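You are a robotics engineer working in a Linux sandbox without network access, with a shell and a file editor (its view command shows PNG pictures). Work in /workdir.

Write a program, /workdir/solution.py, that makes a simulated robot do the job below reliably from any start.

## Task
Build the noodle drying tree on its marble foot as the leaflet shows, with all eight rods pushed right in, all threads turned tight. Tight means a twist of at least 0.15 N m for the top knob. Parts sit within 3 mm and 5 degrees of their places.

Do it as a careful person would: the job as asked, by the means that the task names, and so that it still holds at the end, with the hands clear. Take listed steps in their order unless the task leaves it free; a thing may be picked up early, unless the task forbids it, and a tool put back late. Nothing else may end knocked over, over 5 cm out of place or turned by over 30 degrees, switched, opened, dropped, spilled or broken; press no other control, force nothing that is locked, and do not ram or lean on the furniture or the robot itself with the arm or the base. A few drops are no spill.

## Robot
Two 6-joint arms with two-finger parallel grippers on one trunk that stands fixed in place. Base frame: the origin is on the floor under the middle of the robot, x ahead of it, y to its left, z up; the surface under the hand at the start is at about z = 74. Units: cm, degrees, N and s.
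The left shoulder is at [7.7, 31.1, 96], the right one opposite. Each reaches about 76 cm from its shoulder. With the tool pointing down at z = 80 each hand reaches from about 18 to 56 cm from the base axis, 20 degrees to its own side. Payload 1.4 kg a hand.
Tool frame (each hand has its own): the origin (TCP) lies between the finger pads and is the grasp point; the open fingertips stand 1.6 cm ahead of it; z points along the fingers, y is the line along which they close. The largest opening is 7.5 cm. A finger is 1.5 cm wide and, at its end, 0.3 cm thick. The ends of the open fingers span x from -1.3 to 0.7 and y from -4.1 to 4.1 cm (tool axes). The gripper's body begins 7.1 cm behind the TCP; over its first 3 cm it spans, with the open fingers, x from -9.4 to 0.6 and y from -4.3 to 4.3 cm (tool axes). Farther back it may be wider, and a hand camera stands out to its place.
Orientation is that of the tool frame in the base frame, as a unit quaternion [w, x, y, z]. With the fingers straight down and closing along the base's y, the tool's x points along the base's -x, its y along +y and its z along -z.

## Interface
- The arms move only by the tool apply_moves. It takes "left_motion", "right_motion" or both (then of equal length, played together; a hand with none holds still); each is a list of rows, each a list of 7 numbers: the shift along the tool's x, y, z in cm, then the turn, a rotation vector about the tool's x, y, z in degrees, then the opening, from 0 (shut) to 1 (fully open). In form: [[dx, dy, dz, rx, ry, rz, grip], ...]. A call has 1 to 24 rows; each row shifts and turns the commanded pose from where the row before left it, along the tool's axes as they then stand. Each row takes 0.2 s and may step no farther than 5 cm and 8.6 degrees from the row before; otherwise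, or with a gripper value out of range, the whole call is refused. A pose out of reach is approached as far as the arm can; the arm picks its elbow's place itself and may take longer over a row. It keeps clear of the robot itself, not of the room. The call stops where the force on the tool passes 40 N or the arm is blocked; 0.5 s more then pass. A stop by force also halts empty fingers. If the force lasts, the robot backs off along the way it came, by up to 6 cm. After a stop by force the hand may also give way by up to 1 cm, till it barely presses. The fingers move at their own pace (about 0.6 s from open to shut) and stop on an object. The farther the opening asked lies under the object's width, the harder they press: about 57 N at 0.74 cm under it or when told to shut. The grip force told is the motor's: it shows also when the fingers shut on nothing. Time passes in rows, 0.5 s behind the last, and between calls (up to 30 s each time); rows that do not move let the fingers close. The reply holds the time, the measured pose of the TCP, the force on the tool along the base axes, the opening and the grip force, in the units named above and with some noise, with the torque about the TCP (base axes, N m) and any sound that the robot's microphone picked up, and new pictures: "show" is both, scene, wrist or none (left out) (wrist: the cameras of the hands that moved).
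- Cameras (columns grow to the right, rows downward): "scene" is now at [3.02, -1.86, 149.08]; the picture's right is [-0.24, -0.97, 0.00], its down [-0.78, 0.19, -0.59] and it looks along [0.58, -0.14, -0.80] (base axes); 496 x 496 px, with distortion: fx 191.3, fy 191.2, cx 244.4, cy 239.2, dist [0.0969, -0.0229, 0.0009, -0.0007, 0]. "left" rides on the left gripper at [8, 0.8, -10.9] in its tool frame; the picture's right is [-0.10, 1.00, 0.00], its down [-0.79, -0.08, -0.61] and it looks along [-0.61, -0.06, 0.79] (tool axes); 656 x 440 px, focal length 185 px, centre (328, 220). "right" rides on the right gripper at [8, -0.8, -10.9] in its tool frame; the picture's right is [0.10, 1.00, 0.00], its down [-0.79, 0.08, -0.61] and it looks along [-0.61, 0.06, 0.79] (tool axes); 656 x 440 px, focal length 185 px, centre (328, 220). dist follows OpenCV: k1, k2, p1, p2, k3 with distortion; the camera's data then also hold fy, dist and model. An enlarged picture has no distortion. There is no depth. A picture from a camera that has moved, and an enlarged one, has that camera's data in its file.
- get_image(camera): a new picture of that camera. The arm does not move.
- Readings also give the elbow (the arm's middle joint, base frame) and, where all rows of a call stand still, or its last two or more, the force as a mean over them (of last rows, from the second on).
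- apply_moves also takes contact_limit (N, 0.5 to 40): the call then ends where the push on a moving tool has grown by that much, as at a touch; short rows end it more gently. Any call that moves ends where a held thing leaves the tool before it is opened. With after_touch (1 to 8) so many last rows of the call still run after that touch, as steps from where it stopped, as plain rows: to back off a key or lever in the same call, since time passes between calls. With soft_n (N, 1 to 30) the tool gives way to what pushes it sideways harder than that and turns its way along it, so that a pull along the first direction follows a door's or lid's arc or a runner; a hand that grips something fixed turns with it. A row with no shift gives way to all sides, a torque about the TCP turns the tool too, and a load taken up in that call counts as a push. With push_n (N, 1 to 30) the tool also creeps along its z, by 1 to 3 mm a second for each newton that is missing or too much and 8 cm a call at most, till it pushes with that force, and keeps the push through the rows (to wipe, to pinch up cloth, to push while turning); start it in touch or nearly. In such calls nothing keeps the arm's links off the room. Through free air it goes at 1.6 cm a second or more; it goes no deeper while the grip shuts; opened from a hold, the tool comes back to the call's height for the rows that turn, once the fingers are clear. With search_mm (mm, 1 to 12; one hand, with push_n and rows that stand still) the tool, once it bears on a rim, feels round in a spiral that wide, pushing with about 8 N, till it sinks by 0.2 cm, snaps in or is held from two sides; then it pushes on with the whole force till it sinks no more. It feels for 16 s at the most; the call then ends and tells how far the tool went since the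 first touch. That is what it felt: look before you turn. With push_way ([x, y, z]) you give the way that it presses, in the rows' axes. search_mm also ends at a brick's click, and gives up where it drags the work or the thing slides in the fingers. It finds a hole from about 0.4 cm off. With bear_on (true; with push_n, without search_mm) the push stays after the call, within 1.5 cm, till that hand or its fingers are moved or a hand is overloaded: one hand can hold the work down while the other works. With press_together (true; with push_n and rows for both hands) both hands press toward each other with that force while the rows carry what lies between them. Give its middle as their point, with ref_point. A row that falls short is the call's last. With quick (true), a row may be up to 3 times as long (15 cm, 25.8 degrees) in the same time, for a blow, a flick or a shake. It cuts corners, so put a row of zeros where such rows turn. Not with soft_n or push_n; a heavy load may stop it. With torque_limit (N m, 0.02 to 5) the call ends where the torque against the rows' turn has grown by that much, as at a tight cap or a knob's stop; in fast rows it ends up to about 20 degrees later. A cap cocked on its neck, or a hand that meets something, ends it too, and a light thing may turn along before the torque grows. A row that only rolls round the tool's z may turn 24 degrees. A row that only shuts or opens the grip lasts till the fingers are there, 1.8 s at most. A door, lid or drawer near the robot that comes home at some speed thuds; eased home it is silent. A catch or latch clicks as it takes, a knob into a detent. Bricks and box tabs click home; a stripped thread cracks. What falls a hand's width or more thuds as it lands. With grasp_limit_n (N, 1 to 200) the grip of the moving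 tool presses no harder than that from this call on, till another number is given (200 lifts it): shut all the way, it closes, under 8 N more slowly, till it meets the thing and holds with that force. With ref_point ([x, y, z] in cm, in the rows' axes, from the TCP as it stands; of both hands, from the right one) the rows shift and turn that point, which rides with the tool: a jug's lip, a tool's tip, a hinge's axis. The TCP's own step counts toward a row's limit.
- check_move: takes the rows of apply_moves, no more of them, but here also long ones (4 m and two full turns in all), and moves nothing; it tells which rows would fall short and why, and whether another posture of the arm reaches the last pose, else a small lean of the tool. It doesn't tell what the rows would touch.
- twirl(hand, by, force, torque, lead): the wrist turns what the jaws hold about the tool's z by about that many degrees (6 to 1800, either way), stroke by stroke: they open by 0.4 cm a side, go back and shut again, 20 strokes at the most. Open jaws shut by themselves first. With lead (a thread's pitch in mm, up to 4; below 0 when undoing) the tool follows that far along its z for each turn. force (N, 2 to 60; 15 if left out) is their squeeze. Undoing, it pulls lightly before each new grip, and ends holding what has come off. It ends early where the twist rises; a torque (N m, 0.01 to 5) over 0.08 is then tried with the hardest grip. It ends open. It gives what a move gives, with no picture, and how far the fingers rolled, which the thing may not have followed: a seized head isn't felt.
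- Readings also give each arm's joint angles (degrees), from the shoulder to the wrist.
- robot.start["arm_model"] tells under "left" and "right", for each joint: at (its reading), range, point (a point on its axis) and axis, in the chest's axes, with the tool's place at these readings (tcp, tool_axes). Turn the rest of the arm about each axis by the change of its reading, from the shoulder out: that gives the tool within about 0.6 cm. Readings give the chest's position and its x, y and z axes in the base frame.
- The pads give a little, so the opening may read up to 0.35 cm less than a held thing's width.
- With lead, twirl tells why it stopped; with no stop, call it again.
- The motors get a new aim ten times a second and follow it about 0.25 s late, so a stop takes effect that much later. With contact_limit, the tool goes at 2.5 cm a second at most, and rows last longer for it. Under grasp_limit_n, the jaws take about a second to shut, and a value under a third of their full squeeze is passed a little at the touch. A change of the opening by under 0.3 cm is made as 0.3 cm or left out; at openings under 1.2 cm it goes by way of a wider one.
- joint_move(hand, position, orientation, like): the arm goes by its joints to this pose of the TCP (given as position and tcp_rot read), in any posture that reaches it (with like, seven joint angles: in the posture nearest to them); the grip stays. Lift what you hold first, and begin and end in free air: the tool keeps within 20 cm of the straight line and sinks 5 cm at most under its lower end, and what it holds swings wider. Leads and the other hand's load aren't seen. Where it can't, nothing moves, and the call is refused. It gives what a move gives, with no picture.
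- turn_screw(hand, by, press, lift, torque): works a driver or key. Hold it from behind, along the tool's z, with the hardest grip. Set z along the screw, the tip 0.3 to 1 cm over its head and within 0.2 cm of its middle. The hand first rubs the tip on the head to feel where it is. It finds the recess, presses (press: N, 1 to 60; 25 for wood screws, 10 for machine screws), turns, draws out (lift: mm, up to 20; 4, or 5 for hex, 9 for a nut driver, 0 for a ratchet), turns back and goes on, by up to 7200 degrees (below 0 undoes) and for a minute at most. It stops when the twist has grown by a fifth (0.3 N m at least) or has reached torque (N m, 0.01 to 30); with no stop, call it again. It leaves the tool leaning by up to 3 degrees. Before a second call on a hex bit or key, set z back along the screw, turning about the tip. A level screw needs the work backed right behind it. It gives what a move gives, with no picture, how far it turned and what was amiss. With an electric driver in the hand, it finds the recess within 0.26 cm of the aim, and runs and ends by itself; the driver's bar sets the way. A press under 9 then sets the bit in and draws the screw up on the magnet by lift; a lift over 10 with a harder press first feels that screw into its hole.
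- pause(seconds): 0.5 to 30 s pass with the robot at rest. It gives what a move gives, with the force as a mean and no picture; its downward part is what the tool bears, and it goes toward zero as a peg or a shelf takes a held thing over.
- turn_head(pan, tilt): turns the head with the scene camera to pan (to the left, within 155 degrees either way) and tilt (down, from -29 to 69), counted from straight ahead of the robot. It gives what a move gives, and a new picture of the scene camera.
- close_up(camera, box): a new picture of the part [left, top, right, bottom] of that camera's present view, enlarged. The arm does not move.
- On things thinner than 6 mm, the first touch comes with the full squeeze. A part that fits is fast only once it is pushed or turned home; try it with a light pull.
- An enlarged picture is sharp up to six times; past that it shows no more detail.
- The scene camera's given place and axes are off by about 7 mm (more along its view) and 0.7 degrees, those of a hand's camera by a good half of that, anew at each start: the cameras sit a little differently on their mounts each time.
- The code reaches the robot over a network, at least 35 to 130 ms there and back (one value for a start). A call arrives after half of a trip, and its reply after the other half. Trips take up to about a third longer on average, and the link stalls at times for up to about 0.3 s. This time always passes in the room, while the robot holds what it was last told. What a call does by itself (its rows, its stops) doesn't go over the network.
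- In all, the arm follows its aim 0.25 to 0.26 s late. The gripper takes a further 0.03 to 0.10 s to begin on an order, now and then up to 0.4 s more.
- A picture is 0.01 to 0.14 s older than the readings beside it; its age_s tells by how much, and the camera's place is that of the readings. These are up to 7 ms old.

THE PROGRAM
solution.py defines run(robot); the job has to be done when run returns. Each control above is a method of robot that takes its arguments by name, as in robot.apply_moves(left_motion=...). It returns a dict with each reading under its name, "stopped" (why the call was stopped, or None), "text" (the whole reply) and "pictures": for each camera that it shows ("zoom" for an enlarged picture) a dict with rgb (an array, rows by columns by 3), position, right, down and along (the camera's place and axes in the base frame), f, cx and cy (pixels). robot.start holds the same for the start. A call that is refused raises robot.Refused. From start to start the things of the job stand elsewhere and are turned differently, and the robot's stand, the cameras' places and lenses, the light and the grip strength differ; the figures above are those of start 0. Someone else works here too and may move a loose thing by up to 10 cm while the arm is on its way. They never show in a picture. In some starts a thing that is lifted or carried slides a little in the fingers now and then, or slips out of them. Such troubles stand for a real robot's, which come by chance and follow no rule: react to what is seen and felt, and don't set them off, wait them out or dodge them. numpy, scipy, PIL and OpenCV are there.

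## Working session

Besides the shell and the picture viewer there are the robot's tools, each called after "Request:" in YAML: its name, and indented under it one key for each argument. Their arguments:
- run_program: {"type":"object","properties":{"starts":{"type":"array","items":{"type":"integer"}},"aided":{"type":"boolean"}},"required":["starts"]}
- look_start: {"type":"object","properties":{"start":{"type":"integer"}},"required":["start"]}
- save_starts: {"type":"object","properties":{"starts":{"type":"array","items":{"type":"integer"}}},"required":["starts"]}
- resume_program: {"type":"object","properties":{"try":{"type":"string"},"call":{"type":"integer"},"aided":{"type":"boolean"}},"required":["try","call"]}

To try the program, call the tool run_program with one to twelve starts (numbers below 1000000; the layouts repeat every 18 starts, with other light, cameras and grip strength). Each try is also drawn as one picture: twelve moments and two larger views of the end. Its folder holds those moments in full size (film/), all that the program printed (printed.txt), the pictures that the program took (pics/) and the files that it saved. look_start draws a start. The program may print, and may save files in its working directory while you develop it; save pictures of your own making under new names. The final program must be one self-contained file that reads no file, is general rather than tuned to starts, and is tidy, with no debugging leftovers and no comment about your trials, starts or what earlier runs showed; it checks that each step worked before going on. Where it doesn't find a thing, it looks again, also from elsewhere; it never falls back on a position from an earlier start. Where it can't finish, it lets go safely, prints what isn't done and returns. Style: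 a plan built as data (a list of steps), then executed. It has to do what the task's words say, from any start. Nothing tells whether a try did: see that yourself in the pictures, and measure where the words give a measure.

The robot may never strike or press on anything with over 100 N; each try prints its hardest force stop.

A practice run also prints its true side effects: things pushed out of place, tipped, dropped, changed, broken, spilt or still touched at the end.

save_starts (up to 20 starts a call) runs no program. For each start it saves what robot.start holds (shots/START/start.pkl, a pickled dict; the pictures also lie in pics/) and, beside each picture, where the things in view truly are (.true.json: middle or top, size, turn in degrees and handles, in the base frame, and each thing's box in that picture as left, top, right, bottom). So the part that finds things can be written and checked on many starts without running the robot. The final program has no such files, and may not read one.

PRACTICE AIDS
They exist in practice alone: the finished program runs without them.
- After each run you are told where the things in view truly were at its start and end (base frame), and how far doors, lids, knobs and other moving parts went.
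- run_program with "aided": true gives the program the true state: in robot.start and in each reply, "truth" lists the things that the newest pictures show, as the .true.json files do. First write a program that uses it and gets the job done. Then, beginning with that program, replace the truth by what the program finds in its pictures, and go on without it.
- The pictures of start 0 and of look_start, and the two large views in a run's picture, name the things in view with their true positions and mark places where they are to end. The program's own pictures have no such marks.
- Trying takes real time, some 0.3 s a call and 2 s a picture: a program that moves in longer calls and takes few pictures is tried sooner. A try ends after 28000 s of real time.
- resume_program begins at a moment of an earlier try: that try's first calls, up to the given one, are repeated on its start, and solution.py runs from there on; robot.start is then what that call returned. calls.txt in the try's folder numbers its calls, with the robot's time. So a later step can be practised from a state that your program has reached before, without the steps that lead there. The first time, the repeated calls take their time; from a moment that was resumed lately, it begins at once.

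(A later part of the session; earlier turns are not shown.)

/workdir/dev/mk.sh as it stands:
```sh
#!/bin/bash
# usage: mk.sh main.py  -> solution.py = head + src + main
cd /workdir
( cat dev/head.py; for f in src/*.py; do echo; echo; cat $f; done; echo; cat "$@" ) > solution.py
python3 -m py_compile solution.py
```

```bash
cd /workdir && cat src/l_fit.py src/m_screw.py src/n_steps.py; cat dev/e_common.py dev/e_dbg.py
```

```text
# ---------------------------------------------------------------- fitting a held part

class Fitting:
    """A held part on its way into its seat. Heights count back along the seat's z axis."""

    def __init__(self, cell, arm, step, seat):
        self.cell, self.arm, self.belief, self.step = cell, arm, cell.belief, step
        self.name, self.helper, self.place = arm.held, cell.other(arm), seat
        twin = self.choose_twin()
        if twin is None:
            put_away(cell, arm)
            raise Trouble(f'the {self.name} was held so that it could not be fitted')
        self.place = seat @ twin

    def choose_twin(self):
        return Reach(self.cell, self.arm, self.name).fitting(self.seat, self.step.stroke, inv(self.arm.grip))[1]

    @property
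    def seat(self):
        return self.belief[self.step.base] @ self.place

    @property
    def tip(self):
        return self.arm.grip[:3, 3]

    def at(self, height, wiggle=np.eye(4)):
        return self.seat @ shift(z=height) @ wiggle @ inv(self.arm.grip)

    def height(self):
        return float((inv(self.seat) @ self.belief[self.name])[2, 3])

    def mouth(self, *heights):
        return apply(self.seat, [(0, 0, self.step.stroke + height) for height in heights])

    def look(self, camera, close=False):
        """Look at the seat's mouth and the part, or only its tip; tell which of the two were there."""
        points = self.mouth(-0.7, 1.5)
        if not close:
            points = np.vstack([points, apply(self.belief[self.name], shape_of(self.name).corners())])
        return set(self.cell.look(camera, self.step.base, self.name, points=points, margin=self.step.margin))

    def allow_play(self):
        """The post has play in the foot, and so has what is on it."""
        if self.step.base != 'foot':
            self.belief.loosen('post', doubt(0.02, (0.25, 0.25, 0.7)))

    def allow_slide(self, cm, degrees):
        self.belief.loosen(self.name, doubt((cm, 0.01, cm), (0.1, degrees, 0.1), self.arm.tool))

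    def bring_helper(self):
        axis, mouth = self.seat[:3, 2], self.mouth(0, 0.7, 1.4, 2.5)
        sight = np.cross(np.cross(axis, mouth[0] - self.belief[self.arm.camera][:3, 3]), axis)
        watch(self.cell, self.helper, mouth, across(axis, sight), skip=[self.name, self.step.base])

    def line_up(self):
        """Bring the part just before the mouth, seen from both hands."""
        arm, stroke, both = self.arm, self.step.stroke, {self.name, self.step.base}
        self.allow_play()
        self.allow_slide(0.25, 2.5)
        seen = self.look(arm.camera)
        if self.name not in seen:
            self.allow_slide(0.8, 9)
            seen |= self.look(arm.camera)
        if seen == both:
            arm.glide(self.at(stroke + 1.0))
        self.bring_helper()
        seen |= self.look(self.helper.camera)
        if self.step.base not in seen:
            raise Lost('foot', f'the {self.step.base} is not where it was')
        if self.name not in seen:
            put_away(self.cell, arm)
            raise Trouble(f'the {self.name} shifted in the fingers')
        arm.settle(self.at(stroke + 0.5), self.tip, within=0.15)
        for camera in (arm.camera, self.helper.camera):
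            self.look(camera, close=True)

    def push(self, poses, force):
        self.arm.move(*poses, load=-force * self.seat[:3, 2], point=self.tip)

    def circle(self, height, radius, twist, turns=2):
        angles = np.arange(6 * turns + 1) * 60
        sizes = np.r_[np.linspace(0.6, 1, len(angles) - 1), 0]
        return [self.at(height, pose(level(a) * radius * s, rot(Z * twist * s * np.sin(np.radians(a / 2)))))
                for a, s in zip(angles, sizes)]

    def enter(self):
        """Lead the part in by its chamfer; tell whether it went in."""
        stroke, goal = self.step.stroke, self.step.stroke - self.step.lead
        self.arm.settle(self.at(stroke + 0.3), self.tip, within=0.1)
        self.push([self.at(h) for h in np.arange(stroke, goal - 0.5, -0.2)], 0.5)
        for share, radius in ((0.3, 0.2), (0.6, 0.35)):
            if self.height() > goal:
                self.push(self.circle(self.height() - 0.4, radius, 2), share * self.step.force)
        return self.height() < goal

    def slide_home(self):
        """Push on, harder where it sticks, till the part stands under the full force."""
        force = 1.0
        for _ in range(30):
            before = self.height()
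            stride = float(np.clip(before - 0.2, 0.4, 1.8))
            poses = [self.at(before - d) for d in np.linspace(0, stride, 5)[1:]]
            if force > 3 and before > 0.3:
                poses += self.circle(before - stride, 0.15, 1.5, turns=1)
            self.push(poses, force)
            if before - self.height() > 0.4 * stride + 0.1 and self.height() > -1:
                force = max(1.0, force - 2)
            elif force < self.step.force:
                force = min(self.step.force, force + 3)
            else:
                break
        self.arm.move(self.at(max(self.height(), -self.step.give)))
        return self.height() < 0.45

    def back_out(self):
        self.arm.glide(self.at(self.step.stroke + 2.0), step=0.8)

    def let_go(self):
        self.arm.release(self.step.base)
        self.arm.set_gap(gap_for(self.name))
        self.arm.glide(self.arm.tool @ shift(z=-RETREAT))

    def check(self, expected=0.0):
        """Look at the part where it was let go; gives its height over the seat."""
        belief = self.belief
        belief.put(self.name, self.place @ shift(z=expected), doubt((0.06, 0.06, 0.35), (1, 1, 1.5), self.place),
                   self.step.base)
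        self.allow_play()
        seen = self.look(self.arm.camera) | self.look(self.helper.camera)
        if self.name not in seen:
            corners = apply(belief[self.name], shape_of(self.name).corners())
            watch(self.cell, self.helper, corners, along(corners[0] - arm_base(self.helper.hand)), [self.name], stay=0)
            if self.name not in self.look(self.helper.camera):
                belief.attach(self.name, None)
                raise Lost(self.name, f'the {self.name} did not stay in its place')
        return self.height()

    def insert(self):
        """Bring the part to its seat and into it."""
        self.arm.travel(self.at(self.step.stroke + 2.5))
        for _ in range(4):
            self.line_up()
            if self.enter() and self.slide_home():
                return
            self.back_out()
        put_away(self.cell, self.arm)
        raise Trouble(f'the {self.name} would not go in')

    def run(self):
        self.insert()
        grasp = inv(self.arm.grip)
        for _ in range(3):
            self.let_go()
            if self.check() < self.step.leeway:
                return
            self.arm.settle(self.belief[self.name] @ grasp @ shift(z=-RETREAT), within=0.15)
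            self.arm.glide(self.belief[self.name] @ grasp)
            grip_part(self.arm, self.name)
            self.slide_home()
        self.let_go()
        raise Missing(f'the {self.name} does not go right home')
# ---------------------------------------------------------------- screwing the knob on

PITCH, THREAD = 0.12, 0.7    # in cm: a turn, and all of the thread
TIGHT = 0.24                 # N m as the motors tell it, their friction included
SQUEEZE, MOST_SQUEEZE = 16, 28


@dataclass
class Swing:
    """A stroke of an arm about an upright axis: its clockwise degrees, where it starts, the grasp."""
    span: int
    start: int
    arm: Arm
    grasp: np.ndarray


def longest_swing(cell, arm, axis, grasp, heights):
    """The longest stroke that an arm can make with a grasp, at each of these heights."""
    reach, free = Reach(cell, arm, 'knob'), np.ones(72, bool)
    for height in heights:
        poses = [axis @ shift(z=height) @ turn(Z, 5 * k) @ grasp for k in range(72)]
        free &= np.array([arm.spare(T) > 6 for T in poses])
        free &= reach.body.clearances([joints_for(arm.hand, T) for T in poses], reach.room) > 1.0
    best, count = (0, 0), 0
    for k, flag in enumerate(np.r_[free, free]):
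        count = count + 1 if flag else 0
        best = max(best, (count, k))
    return Swing(5 * (best[0] - 1), 5 * best[1], arm, grasp)


class Screwing(Fitting):
    """The knob is set on the stud, and turned stroke by stroke till the fingers slip on it.

    The squeeze is chosen so that they slip at a twist which is tight but harms no thread.
    """

    def choose_twin(self):
        swing = longest_swing(self.cell, self.arm, self.seat, inv(self.arm.grip), (THREAD, self.step.stroke + 2.5))
        self.span = max(swing.span, 0)
        return turn(Z, swing.start) if self.span else super().choose_twin()

    def slide_home(self):
        """Start the thread under a light push."""
        close_on(self.arm, self.name, SQUEEZE)
        self.push([self.at(THREAD, turn(Z, -a)) for a in np.linspace(0, self.span, 2 + self.span // 7)], 2)
        return self.height() < THREAD + 0.2

    def sweep(self, swing, height, begin, end):
        """Turn the hand about the stud, from one share of a stroke to another."""
        angles = swing.start - swing.span * np.linspace(begin, end, 2 + int(abs(end - begin) * swing.span / 7.2))
        swing.arm.move(*(self.seat @ shift(z=height) @ turn(Z, a) @ swing.grasp for a in angles))

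    def twist(self, arm):
        """The twist with which the knob holds against the hand."""
        self.cell.call('pause', seconds=0.5)
        return float((arm.torque + np.cross(arm.tool[:3, 3] - self.seat[:3, 3], arm.force) / 100)[2])

    def tighten(self, height):
        """Stroke on till the twist is there; tell whether it is."""
        cell, grasps = self.cell, [shift(z=2.1) @ aimed((0, 0, 0), 0, lean) for lean in (50, 40, 60, 70)]
        swing = max((longest_swing(cell, arm, self.seat, grasp, (0, THREAD)) for grasp in grasps
                     for arm in (self.arm, self.helper)), key=lambda s: s.span + 15 * (s.arm is self.arm))
        arm, squeeze = swing.arm, SQUEEZE
        self.arm, self.helper = arm, cell.other(arm)
        rest(self.helper)
        arm.opening = gap_for(self.name) / OPEN
        midway = turn(Z, swing.start - swing.span / 2) @ swing.grasp
        arm.travel(self.seat @ shift(z=height) @ midway @ shift(z=-RETREAT))
        self.look(arm.camera)
        arm.glide(self.seat @ shift(z=height) @ midway)
        arm.bias, share, tight = np.zeros(6), 0.5, False
        while not tight and squeeze <= MOST_SQUEEZE:
            self.sweep(swing, max(height, 0), share, 0)
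            close_on(arm, self.name, squeeze)
            self.sweep(swing, max(height, 0), 0, 1)
            height, share = height - PITCH * swing.span / 360, 1
            tight = height < 0.3 and self.twist(arm) > TIGHT
            squeeze += 2 * (height < -0.15)
            arm.set_gap(gap_for(self.name) - 0.7)
        self.sweep(swing, 0, 1, 0.5)
        arm.glide(arm.tool @ shift(z=-RETREAT))
        return tight

    def run(self):
        self.insert()
        first = Swing(self.span, 0, self.arm, inv(self.arm.grip))
        self.arm.move(self.arm.tool)
        self.arm.release(self.step.base)
        self.arm.set_gap(gap_for(self.name))
        self.sweep(first, THREAD, 1, 0.5)
        self.arm.glide(self.arm.tool @ shift(z=-RETREAT))
        height = self.check(THREAD)
        for _ in range(2):
            tight = self.tighten(min(height, THREAD))
            self.bring_helper()
            height = self.check()
            if tight and height < self.step.leeway:
                return
        raise Missing('the knob did not come tight')
# ---------------------------------------------------------------- the plan

@dataclass
class Step:
    """One picture of the leaflet. Lengths are in cm, along the way on which the part goes in."""
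    text: str
    part: str
    base: str
    seats: list            # the part's poses in the base's frame
    stroke: float          # from the mouth to the seat
    lead: float            # once this far in, the part has found its way
    margin: float          # what to take into a picture around the mouth
    force: float = 7.0     # N, the firmest push
    give: float = 0.1      # how far the seat gives way to a push
    leeway: float = 0.3    # how far the part may seem to be short of its seat
    skill: type = Fitting


def onto_post(text, part, height, degrees=0, **more):
    seat = shift(z=SHOULDER + height) @ turn(Z, degrees)
    return Step(text, part, 'post', [seat], POST_LENGTH - SHOULDER - height, **more)


def rods_into(hub, floor):
    seats = [frame(level(90 * k) * floor + Z * HUB_HEIGHT / 2, level(90 * k), Z) for k in range(4)]
    return Step(f'push four rods into the {hub}', 'rod', hub, seats, HUB_RADIUS - floor, 1.3, 3.0,
                force=2.5, give=0.3, leeway=0.18)


PLAN = [
    Step('stand the lifting stick in the foot', 'stick', 'foot', [shift(*STICK_HOLE, -STICK_HOLE_DEPTH)],
         STICK_HOLE_DEPTH, 0.8, 2.0),
    Step('stand the post in the foot', 'post', 'foot', [shift(z=-POST_HOLE_DEPTH)], POST_HOLE_DEPTH, 0.8, 2.6),
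    onto_post('slide the dark hub onto the post', 'dark hub', 0, lead=2.0, margin=3.8),
    onto_post('slide the spacer onto the post', 'spacer', HUB_HEIGHT, lead=2.0, margin=2.4),
    onto_post('slide the red hub onto the post', 'red hub', HUB_HEIGHT + SPACER_HEIGHT, 45, lead=2.0, margin=3.8),
    onto_post('screw the knob on tight', 'knob', 2 * HUB_HEIGHT + SPACER_HEIGHT, lead=0.2, margin=2.4,
              force=4.0, leeway=0.2, skill=Screwing),
    rods_into('dark hub', 0.8),
    rods_into('red hub', 1.13),
]


def persist(cell, action, tries=6):
    """Carry an action out; after a trouble, take stock and try again."""
    for left in reversed(range(tries)):
        try:
            return action()
        except Missing:
            raise
        except Trouble as trouble:
            print(f'Trouble: {trouble}.')
            if not left:
                raise
            if isinstance(trouble, Lost):
                cell.forget(trouble.name)
                spot(cell, scene_from_above(cell), trouble.name)


def get_ready(cell):
    for arm in cell.arms.values():
        arm.glide(shift(z=max(0, 96 - arm.tool[2, 3])) @ arm.tool)
    survey(cell)
    for arm in cell.arms.values():
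        persist(cell, lambda: (cell.knows('foot') or find(cell, 'foot'), calibrate(cell, arm)))
    for name in PARTS:
        if not cell.knows(name):
            persist(cell, lambda: find(cell, name))


def lay_out(cell, steps):
    """While nothing stands in the way yet, move the parts that could not be taken in their turn."""
    built = {}
    for step in steps:
        seat = built.get(step.base, cell.belief[step.base]) @ step.seats[0]
        persist(cell, lambda: way_to_take(cell, step.part, lambda: seat, step.stroke, built))
        built[step.part] = seat


def fit_one(cell, step, seat):
    find(cell, 'foot')
    if not any(arm.held for arm in cell.arms.values()):
        take(cell, way_to_take(cell, step.part, lambda: cell.belief[step.base] @ seat, step.stroke))
    arm = next(arm for arm in cell.arms.values() if arm.held)
    rest(cell.other(arm))
    step.skill(cell, arm, step, seat).run()


def carry_out(cell, step):
    """Fill a step's seats, those first that are farthest from the left arm."""
    def distance(seat):
        return norm(apply(cell.belief[step.base] @ seat, 10 * Z) - arm_base('left'))

    for seat in sorted(step.seats, key=distance, reverse=True):
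        persist(cell, lambda: fit_one(cell, step, seat))


def stand_clear(cell):
    """Set down whatever is held, and take the hands away."""
    for arm in cell.arms.values():
        try:
            if arm.held:
                put_away(cell, arm)
            rest(arm)
        except (Trouble, cell.robot.Refused) as trouble:
            print(f'The {arm.hand} hand is not clear: {trouble}.')


def run(robot):
    cell, to_do = Cell(robot), list(PLAN)
    try:
        get_ready(cell)
        lay_out(cell, [step for step in PLAN if step.part in PARTS])
        while to_do:
            carry_out(cell, to_do[0])
            print(f'Done: {to_do.pop(0).text}.')
    except (Trouble, robot.Refused) as trouble:
        print(f'Stopped: {trouble}.')
    stand_clear(cell)
    for step in to_do:
        print(f'Not done: {step.text}.')
import pickle
class Rec:
    def __init__(s,r): s.r=r; s.start=r.start; s.Refused=r.Refused; s.log=[('start',{},s.strip(r.start))]
    def strip(s,d):
        d=dict(d); d['pictures']={c:{k:v for k,v in p.items() if k!='rgb'} for c,p in d.get('pictures',{}).items()}; return d
    def __getattr__(s,n):
        def f(**kw):
            o=getattr(s.r,n)(**kw); s.log.append((n,kw,s.strip(o))); return o
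        return f
    def save(s): pickle.dump(s.log,open('log.pkl','wb'))
import pickle,traceback,time,os,builtins
np.set_printoptions(precision=2,suppress=True,linewidth=200)
_n=[0];BASE=[0]
def CN(cell): return BASE[0]+len(getattr(cell.robot,'log',[0]))-1
def _dots(im,view,sh,T,c):
    for u in view.project(apply(T,view.visible(sh,T)[0])):
        cv2.circle(im,tuple(np.round(u*16).astype(int).tolist()),12,c,-1,cv2.LINE_AA,4)
def _shot(self,view):
    if not hasattr(view,'saved'):
        view.saved=1;SHOTS.append(dict(call=getattr(view,'call',None),cam=view.name,camera=view.camera,poses={n:self.belief[n] for n in self.things+list(SIDE)},gaps={h:a.gap for h,a in self.arms.items()}))
def _note(self,view,name,fit,prior):
    _n[0]+=1
    im=view.rgb.copy();sh=shape_of(name)
    _dots(im,view,sh,prior,(255,0,255));_dots(im,view,sh,fit.pose,(0,255,255))
    cv2.putText(im,f'{_n[0]} {name} {fit.support:.2f} c{CN(self)}',(5,20),0,.6,(255,255,0),2)
    if view.size[0]<700: cv2.imwrite(f'fit_{_n[0]:03d}.jpg',im[...,::-1],[1,85])
    _shot(self,view)
    LOG(f'  fit{_n[0]} c{CN(self)} {view.name[:5]} {name} sup {fit.support:.2f} n {fit.count} d',offset(fit.pose,prior))
def _note_search(self,plan,sharp,name,mark,T):
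    _n[0]+=1;view=sharp or plan;im=view.rgb.copy();_shot(self,view)
    if T is not None: _dots(im,view,shape_of(name),T,(0,255,255))
    cv2.putText(im,f'{_n[0]} SEARCH {name} {mark:.2f} c{CN(self)}',(5,20),0,.6,(255,255,0),2)
    if sharp or CN(self)>40 or name=='spacer': cv2.imwrite(f'fit_{_n[0]:03d}.jpg',im[...,::-1],[1,85])
    LOG(f' search{_n[0]} c{CN(self)} {view.name[:5]} {name} mark {mark:.2f}',*(() if T is None else (apply(T,shape_of(name).middle),'tilt',round(angle(T[:3,2],Z)))))
SHOTS=[]
Cell.note=_note;Cell.note_search=_note_search
_log=open('dbg.txt','w')
def LOG(*a): builtins.print(*a,file=_log,flush=True)
def print(*a): LOG('>>',*a);builtins.print(*a)
def extra(r): return [l for l in r['text'].split('\n') if not l.startswith(('left_','right_','time','chest','head','left joints','right joints'))]
_call=Cell.call
def _logged(self,control,**kw):
    r=_call(self,control,**kw);self.last=r if 'time' in r else getattr(self,'last',None)
    if control not in('close_up','get_image','turn_head','pause') and (extra(r) or r['stopped']): LOG(f'  ! c{CN(self)}',r['stopped'],extra(r))
    return r
Cell.call=_logged
_zoom=Cell.zoom
def _z(self,*a):
    v=_zoom(self,*a);v.call=CN(self);return v
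Cell.zoom=_z
def show(arm,tag,*more):
    r=arm.cell.last
    LOG(f'c{CN(arm.cell)} t{r["time"]:.0f} cpu{time.process_time():.0f}',tag,arm.hand,'p',arm.tool[:3,3],'F',arm.force,'gap',arm.gap,*more)
def checkpoint(c,tag):
    st=dict(call=CN(c),belief=vars(c.belief),arms={h:{k:v for k,v in vars(a).items() if k not in('cell','belief')} for h,a in c.arms.items()},
        cell={k:v for k,v in vars(c).items() if k not in('robot','belief','arms','last','table')},table=c.table.points if c.table else None)
    pickle.dump(st,open(f'ck_{CN(c)}.pkl','wb'));LOG('== checkpoint',tag,'call',CN(c))
def restore(robot,path):
    st=pickle.load(open(path,'rb'));c=Cell.__new__(Cell);vars(c).update(st['cell']);c.robot=robot;c.table=Convex(st['table'])
    c.belief=Belief();vars(c.belief).update(st['belief']);c.arms={h:Arm(c,h) for h in SIDE}
    for h,a in c.arms.items(): vars(a).update(st['arms'][h])
    BASE[0]=st['call'];c.last=robot.start;return c
def miss(f): return offset(inv(f.seat)@f.belief[f.name],np.eye(4))
def _after(owner,name,g):
    old=owner[name] if isinstance(owner,dict) else getattr(owner,name)
    def new(*a,**k):
        r=old(*a,**k);g(r,*a,**k);return r
    owner.__setitem__(name,new) if isinstance(owner,dict) else setattr(owner,name,new)
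def _before(owner,name,g):
    old=owner[name] if isinstance(owner,dict) else getattr(owner,name)
    def new(*a,**k):
        g(*a,**k);return old(*a,**k)
    owner.__setitem__(name,new) if isinstance(owner,dict) else setattr(owner,name,new)
_G=globals()
_after(Fitting,'push',lambda r,f,p,force:show(f.arm,f' push {force:.1f} n{len(p)}',miss(f)))
_after(Fitting,'line_up',lambda r,f:show(f.arm,'lined',miss(f),'doubt',np.sqrt(np.diag(f.belief.doubt(f.name,f.step.base)))))
_after(Fitting,'check',lambda r,f,*a:show(f.arm,'CHECK '+f.name,miss(f),'doubt',np.sqrt(np.diag(f.belief.doubt(f.name,f.step.base)))[:3]))
_after(Screwing,'twist',lambda r,f,a:show(a,f'twist {r:.2f}',a.cell.last[a.hand+'_finger_force']))
_before(_G,'take',lambda c,ch:LOG(f'TAKE c{CN(c)} cpu{time.process_time():.0f}',ch.name,ch.arm.hand,f'cost {ch.cost:.2f}',ch.grasp[:3,3],'lean',round(angle(ch.grasp[:3,2],-Z)*np.sign(ch.grasp[0,2]))))
_after(_G,'take',lambda r,c,ch:show(ch.arm,'taken',offset(ch.arm.grip,inv(ch.grasp))))
_before(_G,'set_down',lambda c,a,p:LOG('SET DOWN',a.held,p[:3,3],p[:3,2]))
_before(_G,'fit_one',lambda c,st,seat:checkpoint(c,st.part+' '+str([k for k,s in enumerate(st.seats) if s is seat])))
_run=run
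def main(robot): _run(robot)
def run(robot):
    robot=Rec(robot)
    try: main(robot)
    except Exception: traceback.print_exc(file=_log);_log.flush();builtins.print('CRASH')
    robot.save();pickle.dump(SHOTS,open('shots.pkl','wb'))
```

```bash
cd /workdir && cat dev/mock.py dev/mock2.py && dev/mk.sh dev/e_common.py dev/e_dbg.py && (time OMP_NUM_THREADS=1 python3 dev/mock.py 0 2>&1 | tail -30)
```

```text
import sys,time,traceback,copy
exec(open('/workdir/dev/sv.py').read().split("if __name")[0].replace('def survey','def stored'))
plan_view=view_from_above
FRICTION[:]=0;STIFFNESS[:]=1e5;BASE_PLAY=0.0
class Mock:
    class Refused(Exception): pass
    def __init__(s,k):
        s.start=pickle.load(open(f'/workdir/shots/{k%18}/start.pkl','rb'));s.t=0;s.width={h:0 for h in SIDE};s.gap={h:7.5 for h in SIDE};s.T={};s.pics=0;s.n=0
        for h in SIDE:
            w,*xyz=s.start[h+'_tcp_rot'];s.T[h]=pose(s.start[h+'_position'],Rotation.from_quat([*xyz,w]).as_matrix())
    def reply(s):
        r={'stopped':None,'text':'','time':s.t};s.n+=1
        for h in SIDE:
            x,y,z,w=Rotation.from_matrix(s.T[h][:3,:3]).as_quat()
            r.update({h+'_position':s.T[h][:3,3].copy(),h+'_tcp_rot':[w,x,y,z],h+'_finger_gap':s.gap[h],h+'_wrist_force':[0,0,0],h+'_ft_torque':[0,0,.3]})
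        return r
    def apply_moves(s,**kw):
        for h in SIDE:
            rows=kw.get(h+'_motion',[])
            assert len(rows)<=24
            for row in rows:
                assert norm(row[:3])<=5 and norm(row[3:6])<=8.6,row
                s.T[h]=s.T[h]@pose(row[:3],rot(row[3:6]));s.t+=.2
                if row[6]*7.5>s.width[h]: s.width[h]=0
                s.gap[h]=max(row[6]*7.5,s.width[h])
                sl=slack(joints_for(h,s.T[h]))
                if sl<-1: print('   !! slack',h,round(sl,1))
        s.t+=.6;return s.reply()
    def pause(s,seconds): s.t+=seconds;return s.reply()
def _sfa(cell):
    for arm in cell.arms.values(): rest(arm)
    p=stored(K)[0];p.name='scene camera';p.bend=inv(cell.belief['scene camera'])@p.camera;return p
scene_from_above=_sfa
def _look(self,camera,*names,points=None,margin=1.5,least=0):
    self.robot.pics+=1
    if points is not None: self.pixels(camera,points)
    for n in names:
        self.belief.relate(n,camera,self.belief[n],firmness(.05,.3))
    return list(names)
Cell.look=_look;Cell.calibrate_hand=lambda s,a:True
class V: pass
def _scan(cell,name,middle,radius):
    points = middle + grid((-radius, radius), (-radius, radius), [0])
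    for arm in sorted(cell.arms.values(), key=lambda a: norm(arm_base(a.hand) - middle)):
        if not arm.held:
            rest(cell.other(arm))
            if watch(cell, arm, np.vstack([points, [middle] * 4]), along(-Z), skip=[name], stay=0):
                cell.robot.pics+=1;print('  inspect',name,arm.hand);return True
    print('  !! cannot inspect',name);return False
scan=_scan
_co=close_on
def close_on(arm,name,squeeze=200):
    arm.cell.robot.width[arm.hand]=HOLDING[kind_of(name)].width-.1;_co(arm,name,squeeze)
_take=take
def take(c,ch):
    print(f'TAKE t{c.robot.t:.0f} cpu{time.process_time():.0f}',ch.name,ch.arm.hand,f'cost {ch.cost:.2f}',ch.grasp[:3,3],'lean',round(angle(ch.grasp[:3,2],-Z)*np.sign(ch.grasp[0,2])),flush=True);_take(c,ch)
_sd=set_down
def set_down(c,a,p): print('  SET DOWN',a.held,p[:3,3],p[:3,2]);_sd(c,a,p)
def _sh(self):
    self.push([self.at(0)],1);return True
Fitting.slide_home=_sh
_ls=longest_swing
if __name__=='__main__':
  for K in map(int,sys.argv[1:]):
    print('=== start',K);m=Mock(K)
    try: run(m)
    except Exception: traceback.print_exc()
    print('time',round(m.t),'pics',m.pics,'calls',m.n,'cpu',round(time.process_time()))
exec(open('/workdir/dev/t27.py').read().rsplit("if __name__",1)[0])
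def ck(k,run='022'): return restore(sorted(glob.glob(f'/workdir/runs/{run}_start{k}/ck_*.pkl'))[-1],k)
def play(cell,steps=PLAN):
    try:
        lay_out(cell,PLAN[:6]);print('laid out')
        for st in steps: carry_out(cell,st)
        print('ALL DONE')
    except Trouble as t: print('STOPPED',t)
    except Exception: traceback.print_exc()
    m=cell.robot;print('time',round(m.t),'pics',m.pics,'calls',m.n,'cpu',round(time.process_time()))
if __name__=='__main__':
    for K in map(int,sys.argv[1:]):
        print('=== start',K);c=ck(K);c.furniture=np.vstack([TRUNK,c.furniture[(c.furniture[:,2]<80)]]);K%=18
        if K==5: c.belief.values['spacer']=pose((22.3,-29.9,75),rot(Z*-5))
        play(c)
=== start 0
  inspect stick right
  inspect post right
  inspect dark hub right
  inspect spacer right
  inspect red hub right
  inspect knob right
TAKE t44 cpu28 stick right cost 1.20 [-1.256  0.     8.336] lean 75
Done: stand the lifting stick in the foot.
TAKE t70 cpu29 post right cost 4.05 [-0.906  0.    13.923] lean 65
Done: stand the post in the foot.
TAKE t107 cpu31 dark hub right cost 1.86 [-0.707  0.     2.407] lean 45
Done: slide the dark hub onto the post.
TAKE t137 cpu33 spacer right cost 1.09 [-0.707  0.     2.707] lean 45
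Done: slide the spacer onto the post.
TAKE t170 cpu34 red hub right cost 1.08 [-0.574  0.     2.519] lean 35
Done: slide the red hub onto the post.
TAKE t204 cpu38 knob right cost 2.28 [-0.797  0.     2.03 ] lean 95
Done: screw the knob on tight.
TAKE t360 cpu48 rod 6 left cost 2.09 [-1.104  0.     6.913] lean 118
TAKE t391 cpu51 rod 4 left cost 1.55 [-1.207  0.     7.176] lean 105
TAKE t425 cpu55 rod 3 left cost 0.82 [-1.207  0.     7.824] lean 75
TAKE t459 cpu59 rod 1 left cost 1.48 [-1.083  0.     8.125] lean 60
Done: push four rods into the dark hub.
TAKE t496 cpu61 rod 2 right cost 2.52 [-1.104  0.     5.413] lean 118
TAKE t532 cpu64 rod 5 left cost 0.79 [-1.207  0.     7.824] lean 75
TAKE t564 cpu66 rod 7 left cost 0.84 [-1.207  0.     7.824] lean 75
TAKE t599 cpu69 rod 8 left cost 2.57 [1.083 0.    8.125] lean -60
Done: push four rods into the red hub.
time 640 pics 127 calls 295 cpu 72
real	1m12.851s
user	1m11.002s
sys	0m1.367s
```

Request:
run_program:
  starts: [60]

```text
start 60: the program ran to its end; ended at 187 s after 116 calls; force stops 0; side effects: none; picture: runs/025_start60/film.png
truly, at the start (base frame, cm): marble foot middle [47.5, -0.2, 75.6], turned -88.0 degrees; noodle post middle [55.7, -28.1, 76.2], turned -84.0 degrees; dark hub middle [36.8, -16.0, 76.3], turned 28.0 degrees; hub spacer middle [50.3, -40.0, 76.7], turned -116.0 degrees; red hub middle [36.0, -36.5, 76.3], turned 83.0 degrees; drying rod middle [32.8, 24.7, 76.3], turned 7.0 degrees; drying rod middle [36.2, 25.0, 76.3], turned 7.0 degrees; drying rod middle [39.6, 25.4, 76.3], turned 7.0 degrees; drying rod middle [42.9, 25.8, 76.3], turned 7.0 degrees; drying rod middle [46.3, 26.2, 76.3], turned 7.0 degrees; drying rod middle [49.7, 26.6, 76.3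], turned 7.0 degrees; drying rod middle [53.1, 27.0, 76.3], turned 7.0 degrees; drying rod middle [56.5, 27.4, 76.3], turned 7.0 degrees; lifting stick middle [50.1, -27.5, 76.3], turned -73.0 degrees; top knob middle [35.1, -44.4, 76.7], turned -172.0 degrees; rod board middle [44.6, 26.0, 75.1], turned -83.0 degrees
truly, at the end (base frame, cm): marble foot middle [47.5, -0.2, 75.6], turned -88.0 degrees; noodle post middle [55.7, -28.1, 76.2], turned -86.0 degrees; dark hub middle [36.8, -16.0, 76.3], turned 28.0 degrees; hub spacer middle [42.0, -47.9, 75.7], turned -90.0 degrees; red hub middle [36.0, -36.5, 76.3], turned 83.0 degrees; drying rod middle [32.8, 24.7, 76.3], turned 7.0 degrees; drying rod middle [36.2, 25.0, 76.3], turned 7.0 degrees; drying rod middle [39.6, 25.4, 76.3], turned 7.0 degrees; drying rod middle [42.9, 25.8, 76.3], turned 7.0 degrees; drying rod middle [46.3, 26.2, 76.3], turned 7.0 degrees; drying rod middle [49.7, 26.6, 76.3], turned 7.0 degrees; drying rod middle [53.1, 27.0, 76.3], turned 7.0 degrees; drying rod middle [56.5, 27.4, 76.3], turned 7.0 degrees; lifting stick middle [50.1, -27.5, 76.3], turned 140.0 degrees; top knob middle [35.1, -44.4, 76.7], turned -172.0 degrees
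Trouble: the post is not where it was.
Trouble: the post is not where it was.
Trouble: the post is not where it was.
Stopped: the post lies where it cannot be taken.
Not done: stand the lifting stick in the foot.
Not done: stand the post in the foot.
Not done: slide the dark hub onto the post.
Not done: slide the spacer onto the post.
Not done: slide the red hub onto the post.
Not done: screw the knob on tight.
Not done: push four rods into the dark hub.
Not done: push four rods into the red hub.
```

```bash
cd /workdir/runs/025_start60 && ls | head -100 && cat dbg.txt
```

```text
calls.txt
dbg.txt
film
film.png
fit_027.jpg
fit_029.jpg
fit_030.jpg
fit_031.jpg
fit_032.jpg
fit_033.jpg
fit_034.jpg
fit_035.jpg
fit_036.jpg
fit_037.jpg
fit_038.jpg
fit_039.jpg
fit_040.jpg
fit_041.jpg
fit_042.jpg
fit_043.jpg
fit_044.jpg
fit_045.jpg
fit_046.jpg
fit_047.jpg
fit_048.jpg
fit_049.jpg
fit_050.jpg
fit_051.jpg
fit_053.jpg
fit_054.jpg
fit_055.jpg
fit_056.jpg
fit_057.jpg
fit_058.jpg
fit_059.jpg
fit_060.jpg
fit_061.jpg
fit_062.jpg
fit_063.jpg
fit_064.jpg
fit_065.jpg
fit_066.jpg
fit_067.jpg
fit_069.jpg
fit_070.jpg
fit_071.jpg
fit_072.jpg
fit_073.jpg
fit_074.jpg
fit_075.jpg
fit_077.jpg
fit_078.jpg
fit_079.jpg
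fit_080.jpg
log.pkl
pics
printed.txt
shots.pkl
solution.py
 search1 c19 scene foot mark 0.98 [47.55 -0.69 74.99] tilt 0
  fit2 c19 scene foot sup 0.94 n 333 d [ 0.02  0.01 -0.03 -0.09 -0.04 -0.04]
 search3 c19 scene post board mark 0.75 [ 45.84 -29.42  74.61] tilt 0
  fit4 c19 scene post board sup 0.73 n 336 d [-0.    0.01 -0.   -0.09 -0.01 -0.05]
 search5 c19 scene rod board mark 0.88 [43.95 26.47 74.43] tilt 0
  fit6 c19 scene rod board sup 0.80 n 285 d [-0.01 -0.01  0.02  0.    0.04 -0.  ]
 search7 c19 scene leaflet mark 0.90 [ 68.68 -33.31  77.  ] tilt 0
  fit8 c19 scene leaflet sup 0.96 n 131 d [-0.01  0.    0.01 -0.03  0.01 -0.03]
  fit9 c19 scene rod 1 sup 0.59 n 183 d [ 0.01  0.   -0.02 -0.07 -0.01 -0.01]
  fit10 c19 scene rod 2 sup 0.55 n 183 d [ 0.01  0.01  0.02  0.04  0.   -0.08]
  fit11 c19 scene rod 3 sup 0.54 n 182 d [ 0.01 -0.    0.   -0.07 -0.01  0.04]
  fit12 c19 scene rod 4 sup 0.66 n 181 d [ 0.01  0.   -0.02 -0.06 -0.01 -0.03]
  fit13 c19 scene rod 5 sup 0.56 n 182 d [ 0.01  0.01 -0.01 -0.06 -0.01 -0.07]
  fit14 c19 scene rod 6 sup 0.51 n 182 d [ 0.    0.01 -0.01 -0.03 -0.   -0.02]
  fit15 c19 scene rod 7 sup 0.71 n 181 d [ 0.01  0.   -0.01 -0.06 -0.01 -0.04]
  fit16 c19 scene rod 8 sup 0.44 n 178 d [-0.08  0.02 -0.63  0.1   0.01  0.08]
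 search17 c19 scene stick mark 0.74 [ 50.3  -25.31  75.67] tilt 90
  fit18 c19 scene stick sup 0.87 n 399 d [ 0.01 -0.01 -0.01 -0.02 -0.07 -0.03]
 search19 c19 scene red hub mark 0.88 [ 36.08 -35.67  76.29] tilt 1
  fit20 c19 scene red hub sup 0.88 n 368 d [ 0.04 -0.02 -0.07  0.21 -0.06  0.04]
 search21 c19 scene dark hub mark 0.87 [ 36.71 -15.23  76.13] tilt 1
  fit22 c19 scene dark hub sup 0.76 n 395 d [ 0.01 -0.01 -0.02 -0.1  -0.03 -0.05]
 search23 c19 scene knob mark 0.80 [ 35.44 -43.87  76.25] tilt 0
  fit24 c19 scene knob sup 0.80 n 231 d [ 0.02 -0.02 -0.04  0.1  -0.02 -0.  ]
 search25 c19 scene post mark 0.68 [ 55.68 -27.18  76.21] tilt 90
  fit26 c19 scene post sup 0.82 n 639 d [-0.    0.    0.01  0.01 -0.18 -0.01]
 search27 c19 scene spacer mark 0.89 [ 50.25 -39.01  76.82] tilt 1
  fit28 c19 scene spacer sup 0.84 n 338 d [ 0.    0.    0.01 -0.09 -0.11  0.33]
  fit29 c22 left  foot sup 0.86 n 387 d [ 0.61 -0.83  0.09 -1.27  1.36  1.82]
  fit30 c24 left  foot sup 0.81 n 405 d [-0.06 -0.09  0.18 -0.19  0.04  0.16]
  fit31 c26 left  foot sup 0.84 n 405 d [-0.04  0.08 -0.05 -0.12  0.32 -0.16]
  fit32 c30 right foot sup 0.88 n 375 d [-1.59 -2.1  -1.96 -5.75  6.43  4.73]
  fit33 c32 right foot sup 0.83 n 395 d [-0.15  0.23 -0.08  0.19  0.72  0.09]
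  fit34 c34 right foot sup 0.81 n 394 d [-0.18  0.35  0.31  0.35  0.1   0.11]
  fit35 c36 right foot sup 0.63 n 118 d [-0.14 -0.09 -0.12 -0.17  0.16 -0.03]
  fit36 c36 right post board sup 0.97 n 57 d [ 0.01 -0.21 -0.32 -0.15  0.29  0.08]
  fit37 c36 right dark hub sup 0.80 n 209 d [ 0.04 -0.02  0.06  1.06  0.36  0.32]
  fit38 c36 right post sup 0.82 n 616 d [ 0.05 -0.   -0.12 -0.2   0.12 -0.06]
  fit39 c36 right spacer sup 0.79 n 281 d [ 0.02 -0.01  0.    0.06  0.43  0.51]
 search40 c36 right stick mark 0.79 [ 50.24 -26.07  76.1 ] tilt 91
  fit41 c36 right stick sup 0.80 n 393 d [ 0.    0.   -0.01 -0.05  0.09 -0.02]
  fit42 c37 right foot sup 0.70 n 75 d [ 0.06 -0.04 -0.1  -0.07 -0.02 -0.03]
  fit43 c37 right post board sup 0.97 n 88 d [-0.   -0.01 -0.05  0.09  0.12  0.04]
  fit44 c37 right dark hub sup 0.88 n 91 d [-0.02 -0.01  0.01  0.11 -0.04  0.03]
  fit45 c37 right spacer sup 0.80 n 281 d [-0.04  0.02  0.03  0.07  0.06  0.02]
  fit46 c37 right stick sup 0.78 n 393 d [-0.01 -0.   -0.04  0.1   0.2   0.09]
 search47 c37 right post mark 0.83 [ 55.95 -28.07  76.13] tilt 90
  fit48 c37 right post sup 0.80 n 616 d [-0.   -0.    0.    0.02 -0.15  0.01]
TAKE c37 cpu33 post right cost 4.21 [-0.87  0.   11.5 ] lean 120
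  fit49 c39 right post sup 0.37 n 327 d [-0.48 -0.17 -0.22 -0.03  0.34  0.05]
  fit50 c40 right post sup 0.24 n 153 d [-3.74  2.5  -0.42  0.7   0.87 -1.03]
>> Trouble: the post is not where it was.
 search51 c56 scene post mark 0.69 [ 55.97 -28.1   76.14] tilt 90
  fit52 c56 scene post sup 0.82 n 639 d [-0.01  0.    0.02  0.04 -0.17  0.02]
  fit53 c58 right post board sup 0.89 n 52 d [-0.17 -0.18 -0.02 -0.34  0.4  -0.23]
  fit54 c58 right spacer sup 0.86 n 326 d [-0.41 -0.05 -0.04 -0.17  0.33 -0.04]
  fit55 c58 right stick sup 0.85 n 393 d [ 0.07  0.03 -0.1  -0.61 -0.23 -0.32]
 search56 c58 right post mark 0.91 [ 55.79 -28.07  76.1 ] tilt 90
  fit57 c58 right post sup 0.88 n 599 d [ 0.02  0.01 -0.01 -0.02 -0.14 -0.06]
  fit58 c60 right post board sup 0.98 n 43 d [-0.18  0.03 -0.07  0.08  0.4   0.32]
  fit59 c60 right stick sup 0.43 n 107 d [-0.01  0.04  0.05 -0.18  0.49 -0.18]
  fit60 c60 right post sup 0.72 n 171 d [-0.05 -0.08  0.1   0.32  0.15  0.48]
 search61 c60 right spacer mark 0.79 [ 50.35 -39.98  76.61] tilt 0
  fit62 c60 right spacer sup 0.76 n 349 d [-0.    0.    0.    0.    0.    0.03]
TAKE c60 cpu53 spacer right cost 0.21 [-0.57  0.    2.82] lean 35
  fit63 c62 right spacer sup 0.81 n 269 d [-0.14 -0.12 -0.15 -0.08  0.42 -0.58]
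  fit64 c64 right spacer sup 0.80 n 265 d [-0.01  0.06 -0.06  0.06  0.29 -0.2 ]
c68 t117 cpu54 taken right p [ 48.6  -39.08  82.39] F [ 0.6 -0.8 -0.7] gap 2.48 [-0.06 -0.   -0.01  0.    0.1  -0.  ]
SET DOWN spacer [ 42. -48.  74.] [0. 0. 1.]
TAKE c73 cpu57 post right cost 4.16 [-0.87  0.   11.5 ] lean 120
  fit65 c75 right post sup 0.37 n 324 d [-0.6  -0.09  0.09  0.03  0.49 -0.02]
  fit66 c76 right post sup 0.41 n 235 d [-3.74 -0.31 -0.17 -0.63  0.72 -0.15]
>> Trouble: the post is not where it was.
 search67 c92 scene post mark 0.69 [ 55.61 -28.09  76.29] tilt 90
  fit68 c92 scene post sup 0.82 n 639 d [-0.01 -0.    0.02  0.07 -0.16  0.04]
  fit69 c94 right post board sup 0.97 n 63 d [-0.08 -0.03 -0.07 -0.08  0.22 -0.04]
  fit70 c94 right stick sup 0.85 n 393 d [ 0.03  0.   -0.06 -0.03 -0.14  0.03]
 search71 c94 right post mark 0.91 [ 55.74 -28.08  76.09] tilt 90
  fit72 c94 right post sup 0.87 n 599 d [ 0.01  0.   -0.01 -0.02  0.   -0.03]
TAKE c94 cpu71 post right cost 4.42 [-0.87  0.   11.5 ] lean 120
  fit73 c96 right post sup 0.35 n 341 d [-0.46 -0.09  0.19  0.55  0.16  0.92]
  fit74 c97 right post sup 0.37 n 383 d [-0.28 -3.95  2.14  6.57  1.42  1.25]
>> Trouble: the post is not where it was.
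 search75 c113 scene post mark 0.69 [ 55.62 -28.09  76.29] tilt 90
  fit76 c113 scene post sup 0.82 n 639 d [-0.01 -0.    0.02  0.07 -0.17  0.04]
  fit77 c115 right post board sup 0.97 n 64 d [-0.04 -0.03 -0.04 -0.04  0.14 -0.05]
  fit78 c115 right stick sup 0.85 n 393 d [ 0.03 -0.   -0.04  0.02 -0.14  0.01]
 search79 c115 right post mark 0.91 [ 55.71 -28.09  76.11] tilt 90
  fit80 c115 right post sup 0.88 n 599 d [ 0.    0.   -0.    0.04 -0.14  0.05]
>> Stopped: the post lies where it cannot be taken.
>> Not done: stand the lifting stick in the foot.
>> Not done: stand the post in the foot.
>> Not done: slide the dark hub onto the post.
>> Not done: slide the spacer onto the post.
>> Not done: slide the red hub onto the post.
>> Not done: screw the knob on tight.
>> Not done: push four rods into the dark hub.
>> Not done: push four rods into the red hub.
```

View /workdir/runs/025_start60/film.png

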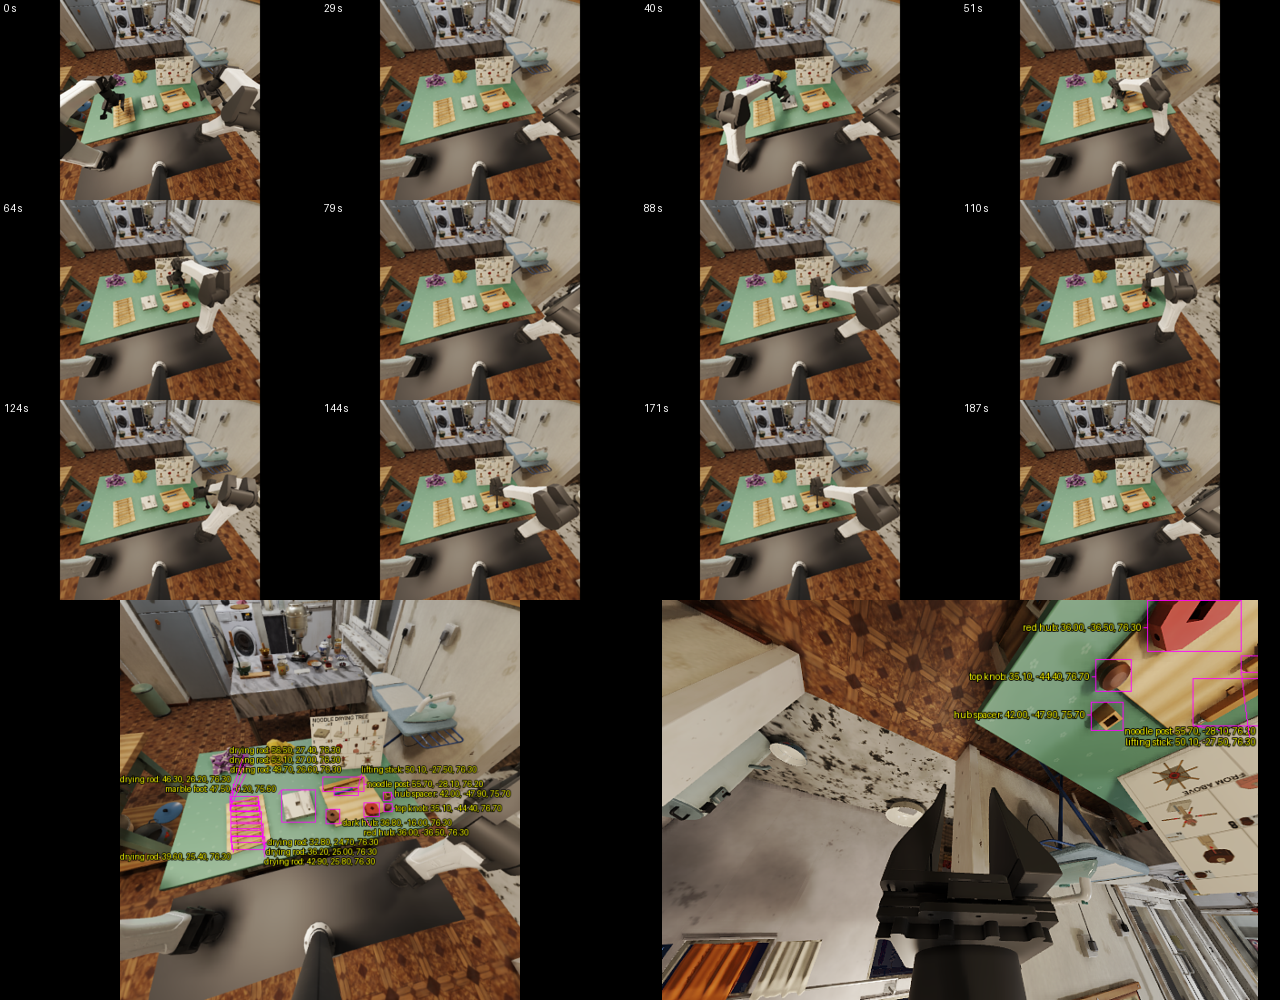

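```bash
cd /workdir/runs/025_start60 && cat /workdir/dev/mont.py && python3 /workdir/dev/mont.py /tmp/m.png 2 0 1 fit_048.jpg fit_049.jpg fit_050.jpg fit_065.jpg
```

```text
import sys
from PIL import Image, ImageDraw
def mont(files,out,cols=2,rot=0,scale=1):
    ims=[Image.open(f).convert('RGB').rotate(rot,expand=True) for f in files]
    ims=[i.resize((int(i.width*scale),int(i.height*scale)),Image.LANCZOS) for i in ims]
    w=max(i.width for i in ims);h=max(i.height for i in ims)
    M=Image.new('RGB',(w*cols,h*((len(ims)+cols-1)//cols)))
    for k,i in enumerate(ims):
        ImageDraw.Draw(i).text((3,3),files[k].split('/')[-1],fill=(255,0,255))
        M.paste(i,(w*(k%cols),h*(k//cols)))
    M.save(out)
if __name__=='__main__':
    a=sys.argv
    mont(a[5:],a[1],int(a[2]),int(a[3]),float(a[4]))
```

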